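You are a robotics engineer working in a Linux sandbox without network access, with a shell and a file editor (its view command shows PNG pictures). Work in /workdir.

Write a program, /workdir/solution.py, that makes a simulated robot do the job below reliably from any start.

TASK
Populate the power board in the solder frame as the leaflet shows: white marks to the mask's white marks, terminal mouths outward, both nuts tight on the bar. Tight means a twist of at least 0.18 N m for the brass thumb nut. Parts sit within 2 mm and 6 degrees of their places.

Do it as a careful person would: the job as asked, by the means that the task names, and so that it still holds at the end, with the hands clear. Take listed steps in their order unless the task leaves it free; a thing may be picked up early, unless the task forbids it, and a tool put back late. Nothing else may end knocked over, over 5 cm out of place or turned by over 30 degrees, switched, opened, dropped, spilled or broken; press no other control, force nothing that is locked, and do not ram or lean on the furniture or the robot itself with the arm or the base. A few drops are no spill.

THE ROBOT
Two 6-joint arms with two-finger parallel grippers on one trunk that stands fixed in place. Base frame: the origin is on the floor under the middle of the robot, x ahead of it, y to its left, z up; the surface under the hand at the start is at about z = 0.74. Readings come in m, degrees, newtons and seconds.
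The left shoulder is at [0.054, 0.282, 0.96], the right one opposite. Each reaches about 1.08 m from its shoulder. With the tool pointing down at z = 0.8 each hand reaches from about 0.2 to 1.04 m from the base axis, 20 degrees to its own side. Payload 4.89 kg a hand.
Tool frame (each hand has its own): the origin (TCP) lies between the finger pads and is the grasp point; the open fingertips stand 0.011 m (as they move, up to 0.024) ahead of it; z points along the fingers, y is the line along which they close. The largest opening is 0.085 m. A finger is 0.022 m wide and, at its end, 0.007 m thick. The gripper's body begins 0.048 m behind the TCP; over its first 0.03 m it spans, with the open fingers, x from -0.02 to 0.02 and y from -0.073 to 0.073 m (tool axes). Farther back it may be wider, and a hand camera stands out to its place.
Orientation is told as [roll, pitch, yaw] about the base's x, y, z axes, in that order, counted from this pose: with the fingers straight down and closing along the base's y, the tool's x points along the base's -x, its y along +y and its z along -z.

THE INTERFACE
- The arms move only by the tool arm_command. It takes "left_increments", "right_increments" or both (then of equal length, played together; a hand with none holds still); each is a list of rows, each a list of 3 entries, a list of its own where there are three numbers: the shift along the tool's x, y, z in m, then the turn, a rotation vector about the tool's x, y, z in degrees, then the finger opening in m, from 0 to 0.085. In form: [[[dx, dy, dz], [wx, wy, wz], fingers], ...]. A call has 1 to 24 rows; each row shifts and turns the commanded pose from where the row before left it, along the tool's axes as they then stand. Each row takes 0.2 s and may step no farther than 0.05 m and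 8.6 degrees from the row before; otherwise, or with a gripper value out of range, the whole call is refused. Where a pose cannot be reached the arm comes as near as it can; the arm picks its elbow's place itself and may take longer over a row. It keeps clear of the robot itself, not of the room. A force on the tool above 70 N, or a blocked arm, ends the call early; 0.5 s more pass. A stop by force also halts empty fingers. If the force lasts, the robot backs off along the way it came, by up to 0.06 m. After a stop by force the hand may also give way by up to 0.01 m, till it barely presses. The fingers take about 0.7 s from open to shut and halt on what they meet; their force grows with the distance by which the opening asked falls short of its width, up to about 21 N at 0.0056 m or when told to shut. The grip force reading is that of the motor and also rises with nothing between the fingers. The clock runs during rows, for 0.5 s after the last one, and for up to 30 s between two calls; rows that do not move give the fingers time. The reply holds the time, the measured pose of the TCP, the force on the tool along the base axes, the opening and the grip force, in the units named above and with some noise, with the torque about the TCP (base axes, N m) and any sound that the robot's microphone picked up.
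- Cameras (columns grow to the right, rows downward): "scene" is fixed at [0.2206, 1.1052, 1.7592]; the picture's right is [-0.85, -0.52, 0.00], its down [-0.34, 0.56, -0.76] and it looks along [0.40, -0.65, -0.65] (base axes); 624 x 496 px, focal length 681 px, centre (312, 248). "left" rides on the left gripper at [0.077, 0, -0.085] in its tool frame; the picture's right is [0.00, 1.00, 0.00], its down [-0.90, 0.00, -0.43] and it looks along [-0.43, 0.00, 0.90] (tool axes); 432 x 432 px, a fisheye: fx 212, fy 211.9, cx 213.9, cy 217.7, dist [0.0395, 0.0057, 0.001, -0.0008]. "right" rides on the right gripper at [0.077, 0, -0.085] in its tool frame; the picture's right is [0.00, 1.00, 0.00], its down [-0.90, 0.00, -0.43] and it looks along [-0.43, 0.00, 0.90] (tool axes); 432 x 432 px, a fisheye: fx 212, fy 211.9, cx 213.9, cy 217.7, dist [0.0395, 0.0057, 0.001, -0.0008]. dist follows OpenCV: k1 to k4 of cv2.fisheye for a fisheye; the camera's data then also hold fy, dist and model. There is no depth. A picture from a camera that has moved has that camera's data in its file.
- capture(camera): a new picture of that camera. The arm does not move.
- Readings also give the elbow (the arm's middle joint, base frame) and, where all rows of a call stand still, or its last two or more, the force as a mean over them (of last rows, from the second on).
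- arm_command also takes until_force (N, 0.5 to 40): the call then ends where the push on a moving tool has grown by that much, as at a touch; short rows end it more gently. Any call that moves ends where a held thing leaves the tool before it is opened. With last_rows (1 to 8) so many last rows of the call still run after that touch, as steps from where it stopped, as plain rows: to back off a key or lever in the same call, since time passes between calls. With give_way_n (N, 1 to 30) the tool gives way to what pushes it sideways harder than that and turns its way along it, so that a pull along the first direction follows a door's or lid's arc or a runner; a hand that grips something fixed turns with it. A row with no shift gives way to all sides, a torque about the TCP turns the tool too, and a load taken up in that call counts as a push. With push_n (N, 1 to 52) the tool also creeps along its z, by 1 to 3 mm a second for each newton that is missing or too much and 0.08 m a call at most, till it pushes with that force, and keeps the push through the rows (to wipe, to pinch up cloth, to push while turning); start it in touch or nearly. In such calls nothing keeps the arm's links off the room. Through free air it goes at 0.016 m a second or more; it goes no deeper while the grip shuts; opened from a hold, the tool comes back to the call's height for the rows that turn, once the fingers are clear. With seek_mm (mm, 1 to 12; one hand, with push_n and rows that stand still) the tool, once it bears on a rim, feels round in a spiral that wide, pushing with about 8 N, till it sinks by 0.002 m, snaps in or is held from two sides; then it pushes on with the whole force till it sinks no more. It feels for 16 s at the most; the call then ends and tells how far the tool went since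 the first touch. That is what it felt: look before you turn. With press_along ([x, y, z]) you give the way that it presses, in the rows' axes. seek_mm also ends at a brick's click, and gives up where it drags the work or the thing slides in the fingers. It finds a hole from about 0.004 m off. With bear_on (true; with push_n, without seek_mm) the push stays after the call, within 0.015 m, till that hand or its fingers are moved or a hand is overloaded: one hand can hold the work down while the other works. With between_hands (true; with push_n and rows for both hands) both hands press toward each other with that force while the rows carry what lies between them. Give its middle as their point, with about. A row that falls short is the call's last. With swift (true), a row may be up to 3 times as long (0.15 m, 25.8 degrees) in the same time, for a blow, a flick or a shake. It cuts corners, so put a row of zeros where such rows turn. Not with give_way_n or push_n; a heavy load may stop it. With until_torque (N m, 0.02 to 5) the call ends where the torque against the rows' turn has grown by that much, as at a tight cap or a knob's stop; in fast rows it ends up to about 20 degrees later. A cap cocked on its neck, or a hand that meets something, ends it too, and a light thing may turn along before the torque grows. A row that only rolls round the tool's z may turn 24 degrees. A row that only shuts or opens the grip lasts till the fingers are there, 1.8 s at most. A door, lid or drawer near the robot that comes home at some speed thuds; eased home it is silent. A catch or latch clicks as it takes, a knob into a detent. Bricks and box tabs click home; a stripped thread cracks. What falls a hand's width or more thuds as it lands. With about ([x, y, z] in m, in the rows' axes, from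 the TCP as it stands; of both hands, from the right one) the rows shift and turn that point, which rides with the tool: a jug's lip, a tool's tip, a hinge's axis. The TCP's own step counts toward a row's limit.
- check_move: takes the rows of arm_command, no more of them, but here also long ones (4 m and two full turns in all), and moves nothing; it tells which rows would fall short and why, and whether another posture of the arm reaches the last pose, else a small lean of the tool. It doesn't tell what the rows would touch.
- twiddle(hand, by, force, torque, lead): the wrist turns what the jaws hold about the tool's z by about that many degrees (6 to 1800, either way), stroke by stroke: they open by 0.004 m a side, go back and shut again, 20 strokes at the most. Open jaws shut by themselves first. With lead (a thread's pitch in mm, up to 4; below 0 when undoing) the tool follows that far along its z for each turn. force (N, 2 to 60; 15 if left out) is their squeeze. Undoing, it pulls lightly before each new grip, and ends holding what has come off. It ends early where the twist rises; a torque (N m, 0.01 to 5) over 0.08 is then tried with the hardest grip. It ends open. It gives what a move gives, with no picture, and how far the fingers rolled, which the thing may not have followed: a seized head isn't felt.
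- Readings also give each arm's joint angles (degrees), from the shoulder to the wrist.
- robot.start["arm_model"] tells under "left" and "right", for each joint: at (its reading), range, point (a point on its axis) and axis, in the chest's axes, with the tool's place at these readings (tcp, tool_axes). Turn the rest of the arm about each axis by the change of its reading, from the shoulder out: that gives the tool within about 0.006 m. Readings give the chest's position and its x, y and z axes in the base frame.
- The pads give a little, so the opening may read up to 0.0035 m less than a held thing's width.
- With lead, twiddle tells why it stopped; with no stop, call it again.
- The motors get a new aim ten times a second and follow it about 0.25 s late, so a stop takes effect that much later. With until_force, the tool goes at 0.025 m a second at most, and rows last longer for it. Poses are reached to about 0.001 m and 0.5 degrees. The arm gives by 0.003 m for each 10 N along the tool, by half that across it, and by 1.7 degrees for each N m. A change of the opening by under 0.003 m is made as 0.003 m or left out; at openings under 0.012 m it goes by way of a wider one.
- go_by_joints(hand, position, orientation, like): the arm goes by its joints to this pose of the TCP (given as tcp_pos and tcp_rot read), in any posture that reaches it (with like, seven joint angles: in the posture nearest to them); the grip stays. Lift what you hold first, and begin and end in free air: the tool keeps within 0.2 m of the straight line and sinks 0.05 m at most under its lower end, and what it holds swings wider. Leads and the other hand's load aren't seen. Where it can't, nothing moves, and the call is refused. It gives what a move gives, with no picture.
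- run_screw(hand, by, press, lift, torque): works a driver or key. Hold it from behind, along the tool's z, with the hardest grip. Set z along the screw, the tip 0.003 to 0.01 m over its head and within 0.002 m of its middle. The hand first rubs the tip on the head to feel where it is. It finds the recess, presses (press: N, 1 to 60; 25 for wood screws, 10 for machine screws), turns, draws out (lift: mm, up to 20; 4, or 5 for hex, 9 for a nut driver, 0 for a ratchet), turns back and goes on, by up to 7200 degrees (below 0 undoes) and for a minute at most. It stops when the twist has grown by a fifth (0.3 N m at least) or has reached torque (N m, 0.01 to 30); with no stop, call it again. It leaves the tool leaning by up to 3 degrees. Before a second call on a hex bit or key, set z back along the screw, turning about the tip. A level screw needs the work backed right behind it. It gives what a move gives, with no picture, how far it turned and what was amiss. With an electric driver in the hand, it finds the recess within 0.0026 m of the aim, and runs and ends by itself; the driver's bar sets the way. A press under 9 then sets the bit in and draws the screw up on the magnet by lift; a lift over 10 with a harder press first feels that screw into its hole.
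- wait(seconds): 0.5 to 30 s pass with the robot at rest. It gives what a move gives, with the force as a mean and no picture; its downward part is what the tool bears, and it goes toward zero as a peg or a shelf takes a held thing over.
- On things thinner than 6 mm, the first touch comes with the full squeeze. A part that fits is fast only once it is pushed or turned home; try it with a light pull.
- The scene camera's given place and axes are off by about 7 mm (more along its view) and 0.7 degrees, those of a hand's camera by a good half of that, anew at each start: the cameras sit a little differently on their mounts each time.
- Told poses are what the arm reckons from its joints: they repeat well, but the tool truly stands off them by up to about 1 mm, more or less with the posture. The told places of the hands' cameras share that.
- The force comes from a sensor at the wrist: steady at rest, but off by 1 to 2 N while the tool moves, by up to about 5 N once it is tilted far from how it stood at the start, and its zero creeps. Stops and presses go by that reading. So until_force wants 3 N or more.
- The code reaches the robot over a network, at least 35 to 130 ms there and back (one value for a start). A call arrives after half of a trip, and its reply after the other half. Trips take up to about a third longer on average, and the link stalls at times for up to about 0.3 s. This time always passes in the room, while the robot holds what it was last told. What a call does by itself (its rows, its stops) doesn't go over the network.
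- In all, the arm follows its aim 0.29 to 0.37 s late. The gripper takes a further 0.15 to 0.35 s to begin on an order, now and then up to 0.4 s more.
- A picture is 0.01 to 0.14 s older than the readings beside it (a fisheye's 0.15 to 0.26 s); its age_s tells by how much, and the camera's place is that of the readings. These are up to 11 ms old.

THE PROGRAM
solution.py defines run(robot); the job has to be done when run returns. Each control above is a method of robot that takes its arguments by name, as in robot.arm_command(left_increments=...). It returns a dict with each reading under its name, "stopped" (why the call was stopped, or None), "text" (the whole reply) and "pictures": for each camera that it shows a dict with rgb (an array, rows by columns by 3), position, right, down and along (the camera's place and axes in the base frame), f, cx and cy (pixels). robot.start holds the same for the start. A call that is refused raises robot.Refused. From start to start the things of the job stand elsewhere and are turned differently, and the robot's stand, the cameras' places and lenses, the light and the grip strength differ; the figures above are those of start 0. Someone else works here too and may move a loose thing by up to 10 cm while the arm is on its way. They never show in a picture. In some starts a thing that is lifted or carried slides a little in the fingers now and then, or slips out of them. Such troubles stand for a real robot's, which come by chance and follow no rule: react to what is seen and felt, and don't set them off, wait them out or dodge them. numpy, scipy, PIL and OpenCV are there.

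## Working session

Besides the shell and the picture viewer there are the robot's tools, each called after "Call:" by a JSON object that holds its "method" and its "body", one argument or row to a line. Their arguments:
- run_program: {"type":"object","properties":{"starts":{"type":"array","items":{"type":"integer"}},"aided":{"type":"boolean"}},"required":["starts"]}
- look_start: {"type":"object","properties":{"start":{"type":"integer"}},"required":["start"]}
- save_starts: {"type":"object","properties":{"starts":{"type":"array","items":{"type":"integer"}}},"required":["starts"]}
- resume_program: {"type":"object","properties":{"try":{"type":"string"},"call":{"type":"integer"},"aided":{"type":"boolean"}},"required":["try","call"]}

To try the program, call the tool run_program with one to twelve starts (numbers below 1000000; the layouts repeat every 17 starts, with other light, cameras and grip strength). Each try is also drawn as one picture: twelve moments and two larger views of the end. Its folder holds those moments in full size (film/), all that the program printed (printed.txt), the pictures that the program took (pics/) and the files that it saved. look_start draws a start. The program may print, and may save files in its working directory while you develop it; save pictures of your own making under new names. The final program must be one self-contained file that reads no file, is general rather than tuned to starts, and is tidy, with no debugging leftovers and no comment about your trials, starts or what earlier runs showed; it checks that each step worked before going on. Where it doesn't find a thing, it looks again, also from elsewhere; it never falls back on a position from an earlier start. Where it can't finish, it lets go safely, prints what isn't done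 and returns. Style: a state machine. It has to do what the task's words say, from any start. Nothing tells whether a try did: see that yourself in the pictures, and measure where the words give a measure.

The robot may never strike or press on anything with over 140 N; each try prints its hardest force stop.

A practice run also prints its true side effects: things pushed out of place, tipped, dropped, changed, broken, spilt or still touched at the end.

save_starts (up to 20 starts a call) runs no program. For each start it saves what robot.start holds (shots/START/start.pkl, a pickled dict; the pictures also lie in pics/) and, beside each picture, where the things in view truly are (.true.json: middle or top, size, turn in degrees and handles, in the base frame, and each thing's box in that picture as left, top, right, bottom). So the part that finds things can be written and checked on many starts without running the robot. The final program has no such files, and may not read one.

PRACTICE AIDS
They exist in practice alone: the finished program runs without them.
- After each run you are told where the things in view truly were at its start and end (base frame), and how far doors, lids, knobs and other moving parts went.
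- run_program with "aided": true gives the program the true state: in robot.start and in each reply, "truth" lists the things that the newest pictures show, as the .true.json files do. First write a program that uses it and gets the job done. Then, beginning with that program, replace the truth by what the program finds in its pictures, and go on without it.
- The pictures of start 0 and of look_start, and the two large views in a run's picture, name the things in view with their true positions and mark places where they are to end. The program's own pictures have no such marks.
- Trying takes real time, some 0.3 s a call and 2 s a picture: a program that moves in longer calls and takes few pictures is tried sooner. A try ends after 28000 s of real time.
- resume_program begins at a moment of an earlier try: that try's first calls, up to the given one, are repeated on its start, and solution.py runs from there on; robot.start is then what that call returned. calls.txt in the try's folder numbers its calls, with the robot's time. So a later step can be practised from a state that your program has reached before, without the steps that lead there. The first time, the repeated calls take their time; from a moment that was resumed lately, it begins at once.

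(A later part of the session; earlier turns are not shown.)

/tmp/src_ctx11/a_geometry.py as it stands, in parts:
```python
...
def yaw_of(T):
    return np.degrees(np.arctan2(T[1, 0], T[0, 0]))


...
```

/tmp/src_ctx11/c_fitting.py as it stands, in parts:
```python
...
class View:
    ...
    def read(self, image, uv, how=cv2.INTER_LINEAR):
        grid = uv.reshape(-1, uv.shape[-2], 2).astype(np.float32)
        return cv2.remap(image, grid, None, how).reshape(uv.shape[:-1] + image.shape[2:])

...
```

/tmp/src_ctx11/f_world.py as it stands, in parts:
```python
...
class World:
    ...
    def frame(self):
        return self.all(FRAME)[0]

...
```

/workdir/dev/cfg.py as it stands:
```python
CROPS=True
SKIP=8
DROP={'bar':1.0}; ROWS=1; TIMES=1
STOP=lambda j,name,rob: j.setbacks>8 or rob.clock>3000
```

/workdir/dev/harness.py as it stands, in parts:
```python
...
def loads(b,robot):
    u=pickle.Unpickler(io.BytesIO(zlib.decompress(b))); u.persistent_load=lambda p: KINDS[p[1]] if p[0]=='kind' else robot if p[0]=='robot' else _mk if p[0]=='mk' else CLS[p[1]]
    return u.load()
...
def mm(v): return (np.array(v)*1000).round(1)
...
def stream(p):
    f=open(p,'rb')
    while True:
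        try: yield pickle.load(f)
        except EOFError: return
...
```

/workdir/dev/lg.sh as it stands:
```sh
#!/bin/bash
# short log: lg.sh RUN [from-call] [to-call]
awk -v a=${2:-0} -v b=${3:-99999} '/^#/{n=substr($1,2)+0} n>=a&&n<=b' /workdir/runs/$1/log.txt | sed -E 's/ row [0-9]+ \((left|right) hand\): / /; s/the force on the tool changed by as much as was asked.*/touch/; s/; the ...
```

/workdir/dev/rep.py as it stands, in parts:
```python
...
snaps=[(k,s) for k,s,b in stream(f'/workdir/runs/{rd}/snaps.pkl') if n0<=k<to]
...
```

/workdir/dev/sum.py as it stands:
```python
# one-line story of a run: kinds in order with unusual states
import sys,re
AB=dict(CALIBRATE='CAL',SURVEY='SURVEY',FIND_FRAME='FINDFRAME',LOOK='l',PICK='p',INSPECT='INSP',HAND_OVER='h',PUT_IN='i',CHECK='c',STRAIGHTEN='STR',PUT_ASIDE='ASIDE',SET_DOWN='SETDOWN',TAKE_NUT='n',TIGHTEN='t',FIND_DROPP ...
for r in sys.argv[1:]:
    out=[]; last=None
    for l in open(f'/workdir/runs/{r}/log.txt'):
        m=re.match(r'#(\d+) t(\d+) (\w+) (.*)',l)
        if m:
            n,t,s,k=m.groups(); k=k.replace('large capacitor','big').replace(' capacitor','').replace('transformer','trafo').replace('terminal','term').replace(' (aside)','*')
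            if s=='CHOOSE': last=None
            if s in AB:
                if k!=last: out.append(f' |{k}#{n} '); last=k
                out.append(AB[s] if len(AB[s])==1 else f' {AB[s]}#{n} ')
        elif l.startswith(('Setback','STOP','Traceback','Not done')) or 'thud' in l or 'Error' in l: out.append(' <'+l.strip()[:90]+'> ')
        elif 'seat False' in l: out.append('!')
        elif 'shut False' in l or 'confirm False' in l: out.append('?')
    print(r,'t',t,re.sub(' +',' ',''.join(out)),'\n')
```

```bash
cd /workdir && cat dev/harness.py && cat dev/rep.py && ls runs | tail -12
```

```text
# dev harness: records replies, logs states, snapshots the job. MODE in /workdir/dev/cfg.py
import io, os, builtins, traceback, zlib
exec(open('/workdir/dev/base.py').read())
CFG={}; exec(open('/workdir/dev/cfg.py').read(),CFG)
KINDS={k.name:k for k in list(PARTS)+list(LARGE)}
CLS=dict(Job=Job,Arm=Arm,World=World,Thing=Thing,Step=Step,Grips=Grips,View=View)
def _mk(n): return CLS[n].__new__(CLS[n])
class Pk(pickle.Pickler):
    def persistent_id(s,o):
        if isinstance(o,Kind): return ('kind',o.name)
        if isinstance(o,Rec): return ('robot',)
        if isinstance(o,type) and o.__name__ in CLS: return ('cls',o.__name__)
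        if o is _mk: return ('mk',)
    def reducer_override(s,o):
        if type(o).__name__ in CLS and not isinstance(o,type): return _mk,(type(o).__name__,),o.__dict__
        return NotImplemented
def dumps(o): b=io.BytesIO(); Pk(b).dump(o); return zlib.compress(b.getvalue(),1)
def loads(b,robot):
    u=pickle.Unpickler(io.BytesIO(zlib.decompress(b))); u.persistent_load=lambda p: KINDS[p[1]] if p[0]=='kind' else robot if p[0]=='robot' else _mk if p[0]=='mk' else CLS[p[1]]
    return u.load()
class Stop(BaseException): pass
class Refused_(Exception): pass
class Rec:
    def __init__(s,robot,n=0,replay=None):
        s.r,s.n,s.replay=robot,n,replay; s.clock=(robot.start['clock'] if robot else 0); s.truth={}
        s.start=robot.start if robot else replay[0][2]; s.Refused=robot.Refused if robot else Refused_
        s.f=open('calls.pkl','wb') if robot else None
        if robot: s.keep('start',{},s.start)
    def keep(s,name,kw,r):
        r=dict(r); r['pictures']={k:dict(p,rgb=cv2.imencode('.png',np.ascontiguousarray(p['rgb']))[1]) for k,p in (r.get('pictures') or {}).items() if name=='capture'}
        pickle.dump((s.n,name,kw,r),s.f); s.f.flush()
    def call(s,name,kw):
        if s.replay:
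            if s.n+1 not in s.replay or s.replay[s.n+1][0]!=name: raise Stop('diverged at %d'%(s.n+1))
            s.n+=1; r=dict(s.replay[s.n][2]); r['pictures']={k:dict(p,rgb=cv2.imdecode(p['rgb'],1)) for k,p in r['pictures'].items()}
        else:
            r=getattr(s.r,name)(**kw); s.n+=1; s.keep(name,kw,r)
        s.clock=r.get('clock',s.clock); s.last=r
        if name=='capture' and r.get('truth'): s.truth=r['truth']
        side=[k[:-11] for k in kw if k.endswith('_increments')]
        snd=[l for l in r['text'].split('\n') if 'sound' in l.lower() or 'hear' in l.lower() or 'microph' in l.lower()]
        if side and (r['stopped'] or snd): log('    #%d %s %s F%s %s %s'%(s.n,side[0],{k:v for k,v in kw.items() if 'incr' not in k and k!='press_along'},r[side[0]+'_contact_force'],(r['stopped'] or '')[:170].replace('stopped in ',''),snd or ''))
        return r
    def __getattr__(s,name):
        if name.startswith('__'): raise AttributeError(name)
        return lambda **kw: s.call(name,kw)
LOG=[None]; _print=builtins.print
def log(*a): _print(*a,file=LOG[0],flush=True)
print=log
def mm(v): return (np.array(v)*1000).round(1)
def six(T): return np.r_[T[:3,3]*1000,np.degrees(cv2.Rodrigues(T[:3,:3])[0].ravel())].round(1)
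def tilt(T): return round(float(np.degrees(np.arccos(np.clip(abs(T[2,2]),0,1)))))
def show(t): return '%s@%s z%s x%s m%.2f s%.1f'%(t.kind.name,mm(t.at).round(),t.T[:3,2].round(2),t.T[:3,0].round(2),t.merit,t.sureness)
CROPS=[]
def hook(cls,name,after):
    f=getattr(cls,name)
    def g(self,*a,**k):
        pre=copy.copy(getattr(a[0],'T',None)) if a and isinstance(a[0],Thing) else copy.copy(getattr(self,'grip',None))
        r=f(self,*a,**k); after(self,a,r,pre); return r
    setattr(cls,name,g)
def crop(views,T,kind,text,tools=None):
    if CFG.get('CROPS'):
        for i,v in enumerate(views):
            P=T if tools is None else tools[i]
            CROPS.append(zoom(v,P[:3,3],.065 if kind in PARTS else .3,CFG.get('SIZE',200),[(P,kind.edges+kind.borders)],put(P,[[-.008,0,kind.top]]),True,text))
def h_grip(a,args,r,pre):
    d=a.grip@inv(pre); log('    fit_grip',a.side,len(args[0]),'share %.2f'%r[0],'move',mm(a.grip[:3,3]-pre[:3,3]),six(d)[3:],'off',mm(r[1]),'gap',mm(a.gap))
    crop(args[0],None,a.held.kind,'grip #%d %.2f'%(a.robot.n,r[0]),[v.tool@a.grip if v.arm is a else shift(r[1])@a.held.T for v in args[0]])
hook(Arm,'fit_grip',h_grip)
hook(Arm,'feel',lambda a,args,r,pre: log('    feel short %.1f'%(r*1000),*args[1:]))
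hook(Arm,'shut',lambda a,args,r,pre: log('    shut',r,'gap',mm(a.gap),'width',mm(args[1]),'F',a.force))
hook(World,'confirm',lambda w,a,r,pre:(log('    confirm',r,mm(a[0].at-pre[:3,3])),crop([a[1]],a[0].T,a[0].kind,'confirm %s'%r)))
hook(World,'misplacement',lambda w,a,r,pre:(log('    sits',len(a[2]),r and '%.1fmm %.1fdeg'%(r[0]*1000,r[1]),six(a[0].T@inv(w.frame.T@a[1]))[3:],mm(a[0].at-(w.frame.T@a[1])[:3,3]),'s%.2f'%a[0].sureness),crop(a[2],a[0].T,a[0].kind,'sits')))
def h_truth(w,a,r,pre):
    tr=ROB[0].truth if ROB[0] else None
    if tr and a[0].kind in PARTS:
        t=min(tr,key=lambda t:np.linalg.norm(np.array(t['centre'])[:2]-a[0].at[:2])); g=w.frame.T@a[1]
        log('    TRUE',t['name'],mm(np.array(t['centre'])-g[:3,3]),'yaw-goal %.1f'%wrap(t['yaw']-yaw_of(g)),'tilt',t['tilt'])
ROB=[None]
hook(World,'misplacement',h_truth)
hook(World,'fit_large',lambda w,a,r,pre: log('    fit_large',a[0].kind.name,len(a[1]),'%.2f'%r,mm(a[0].at-pre[:3,3]),'yaw %.2f'%wrap(yaw_of(a[0].T)-yaw_of(pre))))
hook(World,'identify',lambda w,a,r,pre:(log('    identify',a[0],mm(a[1][:2]),r and show(r)),r and a[3]==FINE and crop(views_of(a[1],a[2]),r.T,r.kind,'id %.2f s%.1f'%(r.merit,r.sureness))))
hook(Job,'seat',lambda j,a,r,pre: log('    seat',r,'off',mm((j.arm.T-a[0])[:3,3]),'F',j.arm.force,'tilt',tilt(j.arm.T)))
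hook(Job,'plan',lambda j,a,r,pre: r=='pick' and log('    plan',j.arm.side,'tilt',tilt(j.thing.T@j.grip.tools[0]),'w',mm(j.grip.widths),'merit',j.grip.merits.round(2),'spot',None if j.spot is None else mm(j.spot[:3,3])))
hook(Job,'calibrate',lambda j,a,r,pre: log('    mounts',*[(six(x.mount),x.cast) for x in j.arms.values()],'leaflet',mm(j.world.leaflet[:3,3]),'station',j.station,*['\n      '+show(t) for t in j.world.things if t.kind in LARGE]))
STATES='calibrate survey find_frame choose look plan shove pick draw_out look_again carry inspect hand_over put_in check straighten put_aside set_down take_nut tighten find_dropped recover finish'.split()+CFG.get('MORE',[])
SNAP=[None]; COUNT={}
def wrap_state(name):
    f=getattr(Job,name)
    def g(j):
        rob=j.arms['left'].robot; COUNT[name]=COUNT.get(name,0)+1
        if SNAP[0]: pickle.dump((rob.n,name,dumps(j)),SNAP[0]); SNAP[0].flush()
        ROB[0]=rob
        if name=='choose' and CFG.get('FIRST'): CFG['FIRST'](j,globals())
        if CFG.get('STOP') and CFG['STOP'](j,name,rob): raise Stop('stop rule')
        if CFG.get('SKIP') and name in('choose','look','look_again') and j.todo and j.step.tries>CFG['SKIP'] and not any(a.held for a in j.arms.values()):
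            log('STOP SKIPPED',j.step.kind.name)
            if j.step.kind in LARGE: raise Stop('stuck')
            j.todo.pop(0); j.surveys=1; return 'choose'
        log('#%d t%.0f %s %s%s'%(rob.n,rob.clock,name.upper(),j.thing.kind.name if j.thing and name!='choose' else j.todo and j.step.kind.name,' (aside)'*j.aside))
        return f(j)
    setattr(Job,name,g)
for _n in STATES: wrap_state(_n)
def stream(p):
    f=open(p,'rb')
    while True:
        try: yield pickle.load(f)
        except EOFError: return
def snapshot(rundir,n,robot,state=None):
    return loads([b for k,s,b in stream(f'/workdir/runs/{rundir}/snaps.pkl') if k==n and state in(None,s)][0],robot)
def drive(j):
    try: j.run()
    except Stop as e: log('STOP',e)
    except Exception: log(traceback.format_exc()); _print(traceback.format_exc()[-700:])
def run(robot):
    LOG[0]=open('log.txt','w'); SNAP[0]=open('snaps.pkl','wb'); t0=time.time(); c0=time.process_time()
    if robot.start['clock']>0.5:
        d,n,*s=CFG['RESUME']; rec=Rec(robot,n); j=snapshot(d,n,rec,*s)
        if CFG.get('TWEAK'): CFG['TWEAK'](j,globals())
    else: rec=Rec(robot); j=Job(rec)
    drive(j)
    if CROPS: pickle.dump([cv2.imencode('.png',c)[1] for c in CROPS],open('crops.pkl','wb'))
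    _print('left',[s.kind.name for s in j.todo],'setbacks',j.setbacks,{k:v for k,v in COUNT.items() if k in('survey','find_frame','look_again','inspect','hand_over','put_aside','find_dropped','straighten','set_down')},'real %.0f cpu %.0f'%(time.time()-t0,time.process_time()-c0))
def replay(rundir,n=0,state=None):
    calls={k:(name,kw,r) for k,name,kw,r in stream(f'/workdir/runs/{rundir}/calls.pkl')}; calls[0]=calls[min(calls)]
    rec=Rec(None,n,calls); return snapshot(rundir,n,rec,state)
_sp=Arm.spin
def _spin(a,poses,**o):
    M=a.torque[2]; r=_sp(a,poses,**o)
    if a.opening==0: log('    spin',len(poses),o.get('until_torque'),'stop' if r else '-','gap',mm(a.gap),'F',a.force,'Mz %.2f'%(a.torque[2]-M),'z %.1f'%(a.T[2,3]*1000),'tilt',tilt(a.T))
    return r
Arm.spin=_spin
Grips.rake=0.0

_ta=Arm.torque_about; TW=[]
def _tq(a,p):
    r=_ta(a,p); TW.append(r)
    if len(TW)==11: log('    twists',(TW-np.linspace(TW[0],TW[-1],11)).round(2),'idle %.2f %.2f'%(TW[0],TW[-1])); TW.clear()
    return r
Arm.torque_about=_tq
hook(World,'fit_leaning',lambda w,a,r,pre: log('    fit_leaning sits',a[0].kind.name,'%.2f'%r[1]))

# practice only: let go of the held thing in mid-carry, to exercise the recovery
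_send=Arm.send; DROPPED=[]; JOB=[None]
_jr=Job.run
def _run(j): JOB[0]=j; _jr(j)
Job.run=_run
def _drop_send(a,poses,still=0,**o):
    j=JOB[0]; p=CFG.get('DROP',{}).get(a.held.kind.name,CFG.get('DROP',{}).get('parts',0) if a.held.kind in PARTS else 0) if a.held else 0
    if p and j and not o and len(poses)>CFG.get('ROWS',6) and not a.partner.held and DROPPED.count(len(j.todo))<CFG.get('TIMES',1) and j.state in('put_in','put_aside','hand_over','inspect'):
        rng=np.random.default_rng([a.robot.n,int(abs(a.world.frame.at[1])*1e2),CFG.get('SEED',0)])
        if rng.random()<p:
            DROPPED.append(len(j.todo)); k=int(rng.integers(0,max(min(len(poses),22)-2,1))); rows=[]; last=a.aim
            for i,T in enumerate(poses[:k+3]):
                s=inv(last)@T; last=T
                rows.append([s[:3,3].tolist(),np.degrees(cv2.Rodrigues(s[:3,:3])[0].ravel()).tolist(),0.0 if i<k else a.width+.012])
            a.robot.arm_command(**{a.side+'_increments':rows})
            a.note(a.robot.arm_command(**{a.side+'_increments':[[[0.]*3,[0.]*3,0.0]]*3})); a.aim=a.T
            log('    INJECTED drop at',mm(a.held.at).round(),'gap',mm(a.gap))
            if a.gap<a.width-5*MM: raise Dropped('the %s slipped out'%a.held.kind.name)
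            return a.follow([poses[-1]],still=still)
    return _send(a,poses,still,**o)
Arm.send=_drop_send
def h_dropped(j,a,r,pre):
    tr=j.arms['left'].robot.truth
    for t in tr or []:
        if j.thing.kind.name.split()[0] in t['name'].split(): log('    TRUE now',t['name'],mm(t['centre']),t['yaw'],t['tilt'])
hook(Job,'find_dropped',h_dropped)
# replay a run offline (robot replies as recorded) and show the log: rep.py RUN FROMCALL [TOCALL] [grep]
import sys,re
exec(open('/workdir/dev/harness.py').read()); LOG[0]=io.StringIO(); CFG['CROPS']=True
to=int(sys.argv[3]) if len(sys.argv)>3 else 1e9
rd=sys.argv[1]; n0=int(sys.argv[2])
CFG.pop('STOP',0)
snaps=[(k,s) for k,s,b in stream(f'/workdir/runs/{rd}/snaps.pkl') if n0<=k<to]
calls={k:(name,kw,r) for k,name,kw,r in stream(f'/workdir/runs/{rd}/calls.pkl')}; calls[0]=calls[min(calls)]
want=sys.argv[5].split(',') if len(sys.argv)>5 else None
for k,s,b in stream(f'/workdir/runs/{rd}/snaps.pkl'):
    if n0<=k<to and (s in want if want else s not in('choose','plan','carry','look_again')):
        j=loads(b,Rec(None,k,calls))
        try: log('   ->',getattr(j,s)())
        except (Stop,Setback) as e: log('STOP',e)
for l in LOG[0].getvalue().split('\n'):
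    if re.search(sys.argv[4] if len(sys.argv)>4 else '.',l): _print(l[:170])
if CROPS: save('/workdir/v/a.png',tile(CROPS[:48],8))
038_start40
038_start41
038_start42
038_start43
039_start36
040_start38
041_start51
041_start53
041_start55
041_start56
041_start58
041_start62
```

```bash
cd /workdir && sh dev/lg.sh 041_start55 780 960 | cut -c1-170 | head -120
```

```text
#781 t1783 PUT_ASIDE relay
 fit_grip right 1 share 1.00 move [-0. 0. 0.] [-0. -0. 0.] gap 14.0
 feel short 1.7 3.0
#787 t1796 LOOK relay
 identify black [772. -12.] relay@[769. -10. 756.] z[-0. -0. 1.] x[-0.93 0.36 -0.] m1.72 s0.8
 plan left tilt 1 w [29.] merit [1.5] spot None
#797 t1827 PICK relay
 confirm True [-0.5 -0.2 -0.5]
 feel short -0.6
 shut True gap 28.8 width 29.0 F [0.4 0.2 1.1]
 fit_grip left 1 share 0.93 move [-0.3 0. 0.1] [-0.2 -1.6 0.2] gap 28.8
#804 t1840 PUT_IN relay
 fit_grip left 1 share 0.95 move [0. -0. 0.] [0. -0.1 -0.] gap 28.8
 fit_large mask 1 0.96 [-0.3 -0.1 1.3] yaw -0.04
 feel short 7.8
 feel short 2.3 8.0
 seat True off [0.8 0.1 0.7] F [6.7 0.1 2.8] tilt 1
#811 t1856 CHECK relay
 fit_large mask 1 0.96 [0.1 -0.3 1.2] yaw 0.09
 sits 1 0.1mm 0.7deg [0. 0. -0.7] [0. 0.1 -1.4] s0.62
 TRUE black relay [0.6 0.4 -3.3] yaw-goal 0.1 tilt 0
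#812 t1856 LOOK relay
 identify black [698. 288.] relay@[698. 287. 756.] z[-0. -0. 1.] x[-0.04 1. 0.] m1.46 s0.8
 plan left tilt 3 w [14.] merit [1.5] spot None
#820 t1874 PICK relay
 confirm True [-0.4 0.8 -0.2]
 feel short -0.2
 shut True gap 14.4 width 14.0 F [0.6 0.2 0.9]
 fit_grip left 1 share 1.00 move [-0.8 -0.3 2.1] [0.8 -1. -0.3] gap 14.4
#828 t1898 PUT_IN relay
 fit_grip left 1 share 0.84 move [-0. 0. -0.] [-0. -0. 0.] gap 14.0
 fit_large mask 1 0.59 [-0.1 1.7 -0.6] yaw 0.21
 feel short 7.3
 feel short 7.3 8.0
 #835 left {'push_n': 8, 'seek_mm': 3} F[0.6, 0.4, 1.9] it sank and bears again, or is held from two sides
 seat True off [0.9 -2.5 -1.1] F [0.6 0.4 1.9] tilt 1
#837 t1922 CHECK relay
 fit_large mask 1 0.66 [-0.6 -0.2 -0.5] yaw -0.28
 sits 1 1.4mm 0.2deg [0.2 -0.1 0.2] [-0.4 -0.1 2.4] s0.63
 TRUE black relay [1.5 -1.2 -1.5] yaw-goal 0.2 tilt 0
#838 t1922 LOOK bar
 fit_large bar 3 0.82 [-0.1 -0. -0.5] yaw -0.06
 fit_leaning sits bar 0.82
 fit_large bar 3 0.81 [-1.1 -1.2 0.6] yaw -0.05
 fit_leaning sits bar 0.82
 identify brass [708. 186.] nut@[706. 186. 751.] z[-0. -0. 1.] x[1. -0. 0.] m1.70 s0.4
 plan left tilt 0 w [16.] merit [1.28] spot None
#844 t1936 PICK bar
 confirm True [0.4 0.1 0.6]
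 feel short 0.2
 shut True gap 16.0 width 16.0 F [0.7 -0.4 0.5]
 fit_grip left 1 share 0.96 move [-0.1 -0. 0.1] [0. -0.3 -0.1] gap 16.0
#852 t1960 PUT_IN bar
 INJECTED drop at [848. 151. 822.] gap 0.0
Setback in state put_in: the bar slipped out
#854 t1964 FIND_DROPPED bar
 fit_large bar 3 0.90 [2.3 -0.7 -0.1] yaw -0.91
 fit_leaning sits bar 0.90
 fit_large bar 3 0.69 [3. -0.8 1.7] yaw -0.99
 fit_leaning sits bar 0.70
 fit_large bar 3 0.91 [2.3 -0.6 -0.1] yaw -0.91
 fit_leaning sits bar 0.90
 fit_large bar 3 0.69 [3. -0.8 1.7] yaw -0.99
 fit_leaning sits bar 0.70
 fit_large bar 3 0.40 [0. 0. 0.] yaw 0.00
 fit_leaning sits bar 0.53
 fit_large bar 3 0.17 [0. 0. 0.] yaw 0.00
 fit_leaning sits bar 0.68
 fit_large bar 3 0.39 [0. 0. 0.] yaw 0.00
 fit_leaning sits bar 0.53
 fit_large bar 3 0.17 [0. 0. 0.] yaw 0.00
 fit_leaning sits bar 0.68
 fit_large bar 3 0.38 [0. 0. 0.] yaw 0.00
 fit_leaning sits bar 0.42
 fit_large bar 3 0.48 [0. 0. 0.] yaw 0.00
 fit_leaning sits bar 0.50
 fit_large bar 3 0.39 [0. 0. 0.] yaw 0.00
 fit_leaning sits bar 0.42
 fit_large bar 3 0.47 [0. 0. 0.] yaw 0.00
 fit_leaning sits bar 0.51
 fit_large bar 3 0.27 [0. 0. 0.] yaw 0.00
 fit_leaning sits bar 0.27
 fit_large bar 3 0.18 [0. 0. 0.] yaw 0.00
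 fit_leaning sits bar 0.28
 fit_large bar 3 0.27 [0. 0. 0.] yaw 0.00
 fit_leaning sits bar 0.27
 fit_large bar 3 0.18 [0. 0. 0.] yaw 0.00
 fit_leaning sits bar 0.25
 fit_large bar 3 0.28 [0. 0. 0.] yaw 0.00
 fit_leaning sits bar 0.30
 fit_large bar 3 0.32 [0. 0. 0.] yaw 0.00
 fit_leaning sits bar 0.41
 fit_large bar 3 0.28 [0. 0. 0.] yaw 0.00
 fit_leaning sits bar 0.29
 fit_large bar 3 0.32 [0. 0. 0.] yaw 0.00
 fit_leaning sits bar 0.40
 TRUE now blue hold-down bar [780. 172. 747.] -91.0 0
#861 t1978 LOOK bar
 fit_large bar 3 0.80 [0.1 -0.1 0.] yaw 0.02
 fit_leaning sits bar 0.77
 fit_large bar 3 0.73 [-0.9 -1. 0.7] yaw 0.00
 fit_leaning sits bar 0.75
 fit_large bar 3 0.81 [0.9 1.8 -1.1] yaw -0.63
 fit_leaning sits bar 0.77
 fit_large bar 3 0.75 [-0.1 0.9 -0.3] yaw -0.65
 fit_leaning sits bar 0.74
 fit_large bar 3 0.75 [-0.3 1.8 0.8] yaw -0.73
 fit_leaning sits bar 0.75
 fit_large bar 3 0.37 [0. 0. 0.] yaw 0.00
 fit_leaning sits bar 0.65
 fit_large bar 3 0.81 [0.9 0.9 -1.1] yaw -0.64
 fit_leaning sits bar 0.77
 fit_large bar 3 0.75 [-0.1 -0.1 -0.3] yaw -0.65
 fit_leaning sits bar 0.74
 fit_large bar 3 0.75 [-0.3 0.8 0.8] yaw -0.72
 fit_leaning sits bar 0.75
 fit_large bar 3 0.37 [0. 0. 0.] yaw 0.00
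 fit_leaning sits bar 0.65
 plan left tilt 0 w [16.] merit [1.28] spot None
#867 t2000 PICK bar
```

```bash
cd /workdir && sh dev/lg.sh 041_start55 867 1060 | grep -v "fit_large bar\|fit_leaning" | cut -c1-170 | head -90; python3 dev/sum.py 041_start55 | cut -c1-900
```

```text
 plan left tilt 0 w [16.] merit [1.28] spot None
#867 t2000 PICK bar
 confirm True [0. -0. 0.3]
 feel short -0.0
 shut True gap 16.0 width 16.0 F [0.5 0. 2.1]
 fit_grip left 1 share 0.94 move [-0. 0. 0.1] [-0. -0.2 0.1] gap 16.0
#874 t2041 PUT_IN bar
 fit_grip left 1 share 0.94 move [-0. 0. 0.] [-0. 0. 0.] gap 16.0
 fit_large mask 1 0.69 [-0. -0.1 -0.6] yaw -0.13
 feel short 24.1
 feel short 23.1
 #881 left {'push_n': 8, 'seek_mm': 3} F[0.6, -0.2, 2.1] it sank and bears again, or is held from two sides
 seat True off [1.3 -1.8 0.5] F [0.6 -0.2 2.1] tilt 3
#883 t2058 CHECK bar
 fit_large mask 1 0.64 [-0.2 0.1 -0.3] yaw 0.04
 sits 1 4.3mm 0.4deg [0.4 -0. 0.1] [1.1 -2.5 4.2] s9.00
 fit_large mask 3 0.75 [1. -0.8 0.8] yaw -0.06
 sits 3 2.9mm 0.2deg [-0. 0.2 0.] [-1.5 -2.5 1.4] s9.00
#890 t2071 LOOK bar
 plan left tilt 1 w [16.] merit [1.28] spot None
#896 t2083 PICK bar
 confirm True [1.3 -1.6 0.5]
 feel short -0.2
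 shut False gap 0.0 width 16.0 F [0.6 0.2 4.8]
#903 t2125 LOOK bar
 plan left tilt 1 w [16.] merit [1.28] spot None
#909 t2138 PICK bar
 confirm True [0.1 -0.7 0.7]
 feel short 0.1
 shut True gap 16.0 width 16.0 F [0.8 0. 1.]
 fit_grip left 1 share 0.91 move [-0.1 0. 0.] [-0. -0.3 0.1] gap 16.0
#917 t2183 PUT_IN bar
 fit_grip left 1 share 0.93 move [-0. 0. 0.] [-0. -0.1 0.] gap 16.0
 fit_large mask 1 0.64 [-1. 0.6 -0.2] yaw 0.20
 feel short 24.4
 feel short 24.4
 #924 left {'push_n': 8, 'seek_mm': 3} F[1.0, -0.1, 1.8] it sank and bears again, or is held from two sides
 seat True off [1.6 -2.1 0.2] F [1. -0.1 1.8] tilt 2
#926 t2201 CHECK bar
 fit_large mask 1 0.71 [0.2 -0. -0.3] yaw -0.22
 sits 1 3.6mm 0.1deg [0.1 0. -0.] [1.1 -2.8 4.2] s9.00
 fit_large mask 3 0.78 [0.8 -0.9 0.9] yaw 0.07
 sits 3 3.3mm 0.3deg [-0.1 0.2 -0.2] [-1.6 -2.9 1.6] s9.00
#933 t2214 LOOK bar
 plan left tilt 3 w [16.] merit [1.28] spot None
#939 t2226 PICK bar
 confirm True [-0.3 -0.3 0.6]
 feel short -0.3
 shut True gap 16.0 width 16.0 F [0.8 -0.3 1.8]
 #945 left {} F[0.5, 0.1, 0.3] the held thing left the tool
Setback in state lift: the bar slipped out
#945 t2266 FIND_DROPPED bar
 TRUE now blue hold-down bar [816. 151. 766.] -93.0 180
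#952 t2279 LOOK bar
 plan right tilt 30 w [16.] merit [0.58] spot None
#959 t2334 PICK bar
 confirm True [0.6 0.3 -0.]
 feel short 0.1
 shut True gap 16.0 width 16.0 F [0.5 -0.1 -0.2]
 fit_grip right 1 share 0.92 move [0. 0. 0.1] [-0. -0.3 -0.] gap 16.0
#966 t2347 HAND_OVER bar
 fit_grip right 2 share 0.94 move [0. 0. 0.1] [-0. -0.1 -0.] off [1.2 -1.3 0.3] gap 16.0
 feel short -0.2 3.5
 shut True gap 16.0 width 16.0 F [0.5 -0.1 1.8]
 fit_grip left 2 share 0.94 move [0.1 -0. 0.1] [-0. 0.3 0.1] off [-1.3 1.9 0.2] gap 16.0
#980 t2372 PUT_IN bar
 fit_grip left 1 share 0.97 move [-0.4 -0.1 -4.4] [-0. -0.4 0.2] gap 16.0
#982 t2377 INSPECT bar
 fit_grip left 1 share 0.98 move [-0. -0. -0.] [-0. 0. 0.] gap 16.0
#983 t2377 PUT_IN bar
 fit_grip left 1 share 0.95 move [0. 0. -0.] [0. -0. -0.] gap 16.0
 fit_large mask 1 0.80 [-1.4 0.9 0.3] yaw 0.07
 feel short 25.1
 feel short 24.8
 #990 left {'push_n': 8, 'seek_mm': 3} F[-0.1, -0.8, 1.9] it sank and bears again, or is held from two sides
 seat True off [2. -2.6 1.1] F [-0.1 -0.8 1.9] tilt 21
#992 t2397 CHECK bar
 fit_large mask 1 0.90 [0.4 -0.2 0.2] yaw -0.19
 sits 1 5.5mm 0.3deg [-0.3 0. 0.1] [1.4 0. 5.9] s9.00
 fit_large mask 3 0.79 [1.7 -0.4 0.8] yaw 0.08
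 sits 3 3.7mm 0.2deg [0.2 -0. -0.1] [-2. 3. 2.] s9.00
#999 t2410 LOOK bar
 plan left tilt 0 w [16.] merit [1.28] spot None
#1005 t2422 PICK bar
 confirm True [0.2 -0.5 0.7]
 feel short -0.5
 shut True gap 16.0 width 16.0 F [0.9 0.4 0.7]
 fit_grip left 1 share 0.91 move [-0.1 -0. 0.] [0. -0.3 -0.1] gap 16.0
#1012 t2462 PUT_IN bar
 fit_grip left 1 share 0.86 move [-0. -0. 0.] [0. -0. -0.] gap 16.0
041_start55 t 2581  |board#0 CAL#0 |board#51 lpic |mask#72 l |mask#79 lpic |big#100 l |relay#108 l |relay#117 l |choke#126 lpi INSP#144 i INSP#155 ic |big#173 lp ASIDE#194 lphic STR#250 c STR#262 c |big#274 lphic STR#338 c |film#350 lphic |film#393 lphic |trafo#439 lp ASIDE#454 lpic |purple#485 lphic STR#533 c STR#545 c |purple#557 lp ASIDE#578 lphic STR#639 c |term#651 lphic |term#702 lphic |relay#743 lp INSP#773 ASIDE#781 lpic |relay#812 lpic |bar#838 lpi <Setback in state put_in: the bar slipped out> DROPPED#854 |bar#861 lpiclp?lpiclp <Setback in state lift: the bar slipped out> DROPPED#945 |bar#952 lphi INSP#982 iclpiclpic <STOP SKIPPED bar> <STOP stuck>  
```

```bash
cd /workdir && cat dev/t41.py; cat dev/t30.py; python3 dev/t41.py 041_start55 'frame|mask|board|bar' 800 1060 | cut -c1-200 | head -40
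```

```text
# truth of things matching a regex over the captures of an aided run
import sys,re,pickle
rd,rx,a,b=sys.argv[1],sys.argv[2],int(sys.argv[3]),int(sys.argv[4])
f=open(f'/workdir/runs/{rd}/calls.pkl','rb'); last={}
while True:
    try: k,name,kw,r=pickle.load(f)
    except EOFError: break
    if a<=k<=b and name=='capture':
        s=[(t['name'][-12:],[round(x*1000) for x in t['centre']],t['yaw'],t['tilt']) for t in r.get('truth') or [] if re.search(rx,t['name'])]
        if s and s!=last: print(k,s); last=s
# replay check states offline: t30.py kindregex RUN...
import sys,re
exec(open('/workdir/dev/vis.py').read().split("if __name__")[0])
loose(); CFG['SIZE']=int(os.environ.get('SIZE',200))
for rd in sys.argv[2:]:
    for k,s,get in snaps(rd):
        if s!='check': continue
        j=get()
        if not re.search(sys.argv[1],j.thing.kind.name): continue
        LOG[0]=io.StringIO()
        try: nxt=j.check()
        except (Stop,Setback) as e: nxt=str(e)
        _print(rd,k,j.thing.kind.name[:6],nxt,*[l.strip()[:110] for l in LOG[0].getvalue().split('\n') if 'sits' in l or 'TRUE' in l],sep=' | ')
if CROPS: save('/workdir/v/a.png',tile(CROPS[:48],8))
804 [('solder frame', [894, 149, 769], -90.0, 0), (' power board', [894, 149, 765], -90.0, 0), ('acement mask', [894, 150, 770], -90.0, 0), ('old-down bar', [767, 177, 747], -90.0, 0)]
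812 [('solder frame', [894, 149, 769], -90.0, 0), (' power board', [894, 149, 765], -90.0, 0), ('acement mask', [894, 149, 770], -90.0, 0), ('old-down bar', [767, 177, 747], -90.0, 0)]
838 [('solder frame', [894, 149, 769], -90.0, 0), (' power board', [894, 149, 765], -90.0, 0), ('acement mask', [894, 150, 770], -90.0, 0), ('old-down bar', [767, 177, 747], -90.0, 0)]
852 [('solder frame', [894, 149, 769], -90.0, 0), (' power board', [894, 149, 765], -90.0, 0), ('acement mask', [894, 150, 770], -90.0, 0), ('old-down bar', [767, 177, 819], -90.0, 0)]
857 [('solder frame', [894, 149, 769], -90.0, 0), (' power board', [894, 149, 765], -90.0, 0), ('acement mask', [894, 150, 770], -90.0, 0), ('old-down bar', [780, 172, 747], -91.0, 0)]
874 [('solder frame', [894, 149, 769], -90.0, 0), (' power board', [894, 149, 765], -90.0, 0), ('acement mask', [894, 150, 770], -90.0, 0), ('old-down bar', [779, 172, 819], -91.0, 1)]
876 [('solder frame', [894, 149, 769], -90.0, 0), (' power board', [894, 149, 765], -90.0, 0), ('acement mask', [894, 150, 770], -90.0, 0), ('old-down bar', [848, 151, 818], -90.0, 1)]
884 [('solder frame', [894, 149, 769], -90.0, 0), (' power board', [894, 149, 765], -90.0, 0), ('acement mask', [894, 150, 770], -90.0, 0), ('old-down bar', [850, 150, 780], -90.0, 0)]
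917 [('solder frame', [894, 149, 769], -90.0, 0), (' power board', [894, 149, 765], -90.0, 0), ('acement mask', [894, 150, 770], -90.0, 0), ('old-down bar', [850, 150, 819], -90.0, 0)]
919 [('solder frame', [894, 149, 769], -90.0, 0), (' power board', [894, 149, 765], -90.0, 0), ('acement mask', [894, 150, 770], -90.0, 0), ('old-down bar', [849, 151, 818], -90.0, 1)]
927 [('solder frame', [894, 149, 769], -90.0, 0), (' power board', [894, 149, 765], -90.0, 0), ('acement mask', [894, 150, 770], -90.0, 0), ('old-down bar', [850, 150, 780], -90.0, 0)]
948 [('solder frame', [894, 149, 769], -90.0, 0), (' power board', [894, 149, 765], -90.0, 0), ('acement mask', [894, 150, 770], -90.0, 0), ('old-down bar', [816, 151, 766], -93.0, 180)]
966 [('solder frame', [894, 149, 769], -90.0, 0), (' power board', [894, 149, 765], -90.0, 0), ('acement mask', [894, 150, 770], -90.0, 0), ('old-down bar', [816, 151, 820], -93.0, 180)]
968 [('solder frame', [894, 149, 769], -90.0, 0), (' power board', [894, 149, 765], -90.0, 0), ('acement mask', [894, 150, 770], -90.0, 0), ('old-down bar', [757, -53, 943], -168.0, 100)]
971 [('solder frame', [894, 149, 769], -90.0, 0), (' power board', [894, 149, 765], -90.0, 0), ('acement mask', [894, 150, 770], -90.0, 0), ('old-down bar', [757, -54, 943], -168.0, 100)]
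977 [('solder frame', [894, 149, 769], -90.0, 0), (' power board', [894, 149, 765], -90.0, 0), ('acement mask', [894, 150, 770], -90.0, 0), ('old-down bar', [757, -53, 943], -168.0, 100)]
982 [('solder frame', [894, 149, 769], -90.0, 0), (' power board', [894, 149, 765], -90.0, 0), ('acement mask', [894, 150, 770], -90.0, 0), ('old-down bar', [849, 149, 821], -91.0, 1)]
985 [('solder frame', [894, 149, 769], -90.0, 0), (' power board', [894, 149, 765], -90.0, 0), ('acement mask', [894, 150, 770], -90.0, 0), ('old-down bar', [850, 151, 817], -90.0, 0)]
993 [('solder frame', [894, 149, 769], -90.0, 0), (' power board', [894, 149, 765], -90.0, 0), ('acement mask', [894, 150, 770], -90.0, 0), ('old-down bar', [850, 150, 780], -90.0, 0)]
1012 [('solder frame', [894, 149, 769], -90.0, 0), (' power board', [894, 149, 765], -90.0, 0), ('acement mask', [894, 150, 770], -90.0, 0), ('old-down bar', [850, 150, 818], -90.0, 0)]
1014 [('solder frame', [894, 149, 769], -90.0, 0), (' power board', [894, 149, 765], -90.0, 0), ('acement mask', [894, 150, 770], -90.0, 0), ('old-down bar', [850, 152, 818], -90.0, 1)]
1022 [('solder frame', [894, 149, 769], -90.0, 0), (' power board', [894, 149, 765], -90.0, 0), ('acement mask', [894, 150, 770], -90.0, 0), ('old-down bar', [850, 150, 780], -90.0, 0)]
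1041 [('solder frame', [894, 149, 769], -90.0, 0), (' power board', [894, 149, 765], -90.0, 0), ('acement mask', [894, 150, 770], -90.0, 0), ('old-down bar', [850, 150, 818], -90.0, 0)]
1043 [('solder frame', [894, 149, 769], -90.0, 0), (' power board', [894, 149, 765], -90.0, 0), ('acement mask', [894, 150, 770], -90.0, 0), ('old-down bar', [849, 151, 818], -90.0, 0)]
1052 [('solder frame', [894, 149, 769], -90.0, 0), (' power board', [894, 149, 765], -90.0, 0), ('acement mask', [894, 150, 770], -90.0, 0), ('old-down bar', [850, 150, 780], -90.0, 0)]
```

```bash
cd /workdir && cat > /tmp/a1.py <<'EOF'
exec(open('/workdir/dev/harness.py').read())
import sys
rd=sys.argv[1]
for k,s,b in stream(f'/workdir/runs/{rd}/snaps.pkl'):
    if s in('check','put_in') and k>int(sys.argv[2]):
        j=loads(b,None); _print(k,s,j.thing.kind.name,j.arm.side,mm(j.world.frame.at),'%.2f'%yaw_of(j.world.frame.T))
EOF
python3 /tmp/a1.py 041_start55 300; python3 dev/rep.py 041_start55 828 890 'XXX' put_in,check
```

```text
312 put_in large capacitor left [894.3 149.5 740.9] -90.17
332 check large capacitor left [893.6 149.6 740.8] -90.25
344 check large capacitor left [893.4 149.5 740.6] -90.19
380 put_in film capacitor left [893.4 149.7 740.9] -90.24
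386 check film capacitor left [893.  149.4 740.9] -90.24
424 put_in film capacitor left [893.7 149.8 740.8] -90.18
432 check film capacitor left [893.4 150.  741.2] -90.12
475 put_in transformer left [893.7 150.1 741.3] -90.21
484 check transformer left [893.  149.9 741.5] -90.23
519 put_in purple capacitor left [893.6 149.9 741.5] -90.21
527 check purple capacitor left [894.  149.3 740.3] -90.22
539 check purple capacitor left [893.7 149.  741. ] -90.26
551 check purple capacitor left [893.4 149.3 740.5] -90.27
623 put_in purple capacitor left [893.7 149.  741.3] -90.26
633 check purple capacitor left [893.2 149.4 741.6] -90.26
645 check purple capacitor left [893.5 149.4 740.9] -90.27
688 put_in terminal right [893.4 149.4 741. ] -90.29
696 check terminal right [893.7 149.7 740.5] -90.30
731 put_in terminal left [893.8 150.1 740.2] -90.42
737 check terminal left [893.3 149.6 741.2] -90.29
804 put_in relay left [893.5 149.9 740.7] -90.19
811 check relay left [893.2 149.9 741.3] -90.23
828 put_in relay left [893.3 149.6 741.2] -90.14
837 check relay left [893.2 151.2 739.4] -89.93
852 put_in bar left [892.6 151.  739.5] -90.21
874 put_in bar left [892.6 151.  739.5] -90.21
883 check bar left [892.6 150.8 739.4] -90.33
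917 put_in bar left [893.4 150.1 740.8] -90.35
926 check bar left [892.3 150.7 739.8] -90.16
980 put_in bar left [893.3 149.8 740.9] -90.31
983 put_in bar left [893.3 149.8 740.9] -90.31
992 check bar left [891.9 150.7 740.3] -90.24
1012 put_in bar left [894.  150.1 740.8] -90.36
1021 check bar left [892.4 150.7 739.8] -90.11
1041 put_in bar left [893.3 150.  741. ] -90.28
1051 check bar left [892.4 150.7 739.9] -90.17
```

```bash
cd /workdir && cat src/c_fitting.py | sed -n 1,140p
```

```text
# ---------------------------------------------------------------- pictures and outline fitting


def hull_order(points):
    return cv2.convexHull(np.asarray(points, np.float32), returnPoints=False).ravel()


def along_loop(corners, step, trim=0.0):
    """Evenly spread points on a closed line, and the line's direction at each."""
    span = np.roll(corners, -1, 0) - corners
    length = np.linalg.norm(span, axis=1)
    ends = np.cumsum(length)
    s = np.arange(step / 2, ends[-1], step)
    k = np.searchsorted(ends, s)
    rest = ends[k] - s
    keep = (length[k] < 4 * trim) | (np.minimum(rest, length[k] - rest) >= trim)
    way = unit(span[k])
    return (corners[k] + way * (length[k] - rest)[:, None])[keep], way[keep]


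def hull_seen_from(corners, eye):
    """The corners of a convex body that make up its outline, in order."""
    ahead = unit(corners.mean(0) - eye)
    side = unit(np.cross(ahead, [0.6, 0.48, 0.64] if abs(ahead @ [0.6, 0.48, 0.64]) < 0.9 else X))
    ray = corners - eye
    depth = np.maximum(ray @ ahead, 1e-3)
    return corners[hull_order(1000 * np.c_[ray @ side, ray @ np.cross(ahead, side)] / depth[:, None])]


class Body:
    """A convex body, told by its corners; its edges in a picture are its outline."""

    def __init__(self, corners, tone=None, step=0.8):
        self.corners, self.tone, self.step = corners * MM, tone, step * MM

    def edges(self, eye):
        points, way = along_loop(hull_seen_from(self.corners, eye), self.step, 1.2 * MM)
        outward = unit(np.cross(way, points - eye))
        return points, way, outward * np.sign(np.sum(outward * (points - self.corners.mean(0)), 1))[:, None]


class Rim:
    """The edge of a plate or of a hole in it; levels are the (outward step, height) of its profile."""

    def __init__(self, outline, levels, tone, hole=False, step=2.5):
        self.points, self.way = along_loop(np.c_[outline, np.zeros(len(outline))] * MM, step * MM, 1.2 * MM)
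        self.outward = np.cross(self.way, Z) * (-1 if hole else 1)
        self.levels, self.tone = np.array(levels, float) * MM, tone

    def edges(self, eye):
        ray = eye - self.points - self.levels[0, 1] * Z
        slope = np.sum(ray * self.outward, 1) / np.maximum(ray[:, 2], 1e-3)
        level = self.levels[np.argmax(self.levels[:, 0] - slope[:, None] * self.levels[:, 1], 1)]
        return self.points + self.outward * level[:, :1] + Z * level[:, 1:], self.way, self.outward


def oblong(width, depth, at=(0, 0)):
    return np.array([[-1, -1], [1, -1], [1, 1], [-1, 1]]) * [width / 2, depth / 2] + at


def circle(diameter, at=(0, 0)):
    return around(np.arange(0, 360, 7.5))[:, :2] * diameter / 2 + at


TABLE_COLOUR = np.array([190.0, 190.0, 169.0])


def all_of(*terms):
    return np.clip(np.minimum.reduce(terms), -1, 1)


def colour_evidence(rgb, name):
    """From -1 to 1: how surely each pixel of a balanced picture has one of the named colours.

    A name that ends in "?" is that of a print: it counts neither for a pixel nor against it.
    """
    r, g, b = np.moveaxis(rgb + 10, -1, 0)
    warm, cool, light = np.log(r / g), np.log(b / g), np.maximum(np.maximum(r, g), b) - 10
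    rules = dict(
        table=lambda: all_of((0.075 - np.hypot(warm, cool + 0.115)) / 0.025, (light - 80) / 20),
        white=lambda: all_of((0.13 - abs(warm)) / 0.04, (0.11 - abs(cool - 0.05)) / 0.03, (light - 110) / 25),
        grey=lambda: all_of((0.13 - abs(cool - warm - 0.14)) / 0.06, (0.11 - abs(warm + 0.06)) / 0.04,
                            (light - 50) / 25),
        black=lambda: all_of((92 - light) / 25, (0.5 - abs(warm)) / 0.15, (0.6 - abs(cool)) / 0.15),
        slate=lambda: all_of((135 - light) / 25, (0.45 - abs(warm)) / 0.1, (0.25 - abs(cool - 0.15)) / 0.08),
        red=lambda: all_of((warm - 0.52) / 0.15, (cool + 0.45) / 0.15, (0.3 - cool) / 0.15),
        pink=lambda: all_of((0.17 - abs(warm - 0.29)) / 0.06, (0.13 - abs(cool - 0.09)) / 0.05, (light - 110) / 25),
        purple=lambda: all_of((cool - 0.3) / 0.12, (warm - 0.02) / 0.1, (light - 45) / 20),
        blue=lambda: all_of((cool - 0.2) / 0.08, (-0.17 - warm) / 0.12, (light - 70) / 20),
        green=lambda: all_of((-0.22 - warm) / 0.12, (0.08 - cool) / 0.08, (light - 55) / 20),
        orange=lambda: all_of((warm - 0.2) / 0.08, (-0.25 - cool) / 0.12, (cool + 0.35 + 2.2 * warm) / 0.2),
        coil=lambda: all_of((np.maximum(warm, 0) - cool - 0.24) / 0.08,
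                            np.maximum((0.26 - warm) / 0.08, (130 - light) / 20), (0.6 - warm - 0.4 * cool) / 0.15),
        brass=lambda: all_of((-0.28 - 2.4 * abs(warm - 0.12) - cool) / 0.15, (light - 55) / 20))
    return np.maximum.reduce([0.6 * rules[word[:-1]]() - 0.4 if word.endswith("?") else rules[word]()
                              for word in name.split()]).astype(np.float32)


class View:
    """One picture of a hand camera with its pose, and the part of it that nothing blocks."""

    def __init__(self, picture, mount=np.eye(4)):
        self.rgb = picture["rgb"].astype(np.float32)
        self.maps = {}
        u, _, vt = np.linalg.svd(np.array([picture[k] for k in ("right", "down", "along")], float).T)
        self.told = pose(u @ vt, picture["position"])
        self.focal = float(picture["f"]), float(picture["fy"])
        self.middle = float(picture["cx"]), float(picture["cy"])
        self.bend = [float(k) for k in picture["dist"]]
        self.free = np.zeros(self.rgb.shape[:2], np.uint8)
        cv2.circle(self.free, tuple(np.round(self.middle).astype(int)), int(self.focal[0] * 1.08), 1, -1)
        self.free[:4] = self.free[-4:] = self.free[:, :4] = self.free[:, -4:] = 0
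        self.mount(mount)

    def mount(self, correction):
        self.T = self.told @ correction
        self.eye = self.T[:3, 3]

    def moved(self, step):
        """The same picture, as if the camera had been carried along by this step."""
        other = copy.copy(self)
        other.told = step @ self.told
        other.mount(inv(self.told) @ self.T)
        return other

    def table_tint(self, start, widths):
        """The logs of the table's red and blue over its green, and its green, as this camera shows them."""
        sample = cv2.blur(self.rgb, (3, 3))[::4, ::4][self.free[::4, ::4] > 0]
        sample = sample[sample.min(1) > 70]
        tint, found, green = np.log(sample[:, ::2] / sample[:, 1:2]), start, 185.0
        for width in widths:
            near = np.linalg.norm(tint - found, axis=1) < width
            if near.sum() > 400:
                found, green = np.median(tint[near], 0), np.median(sample[near, 1])
        return found, green

    def balance(self, cast):
        """Scale the colours so that the table gets its standard colour."""
        green = self.table_tint(cast, (0.04, 0.03))[1]
```

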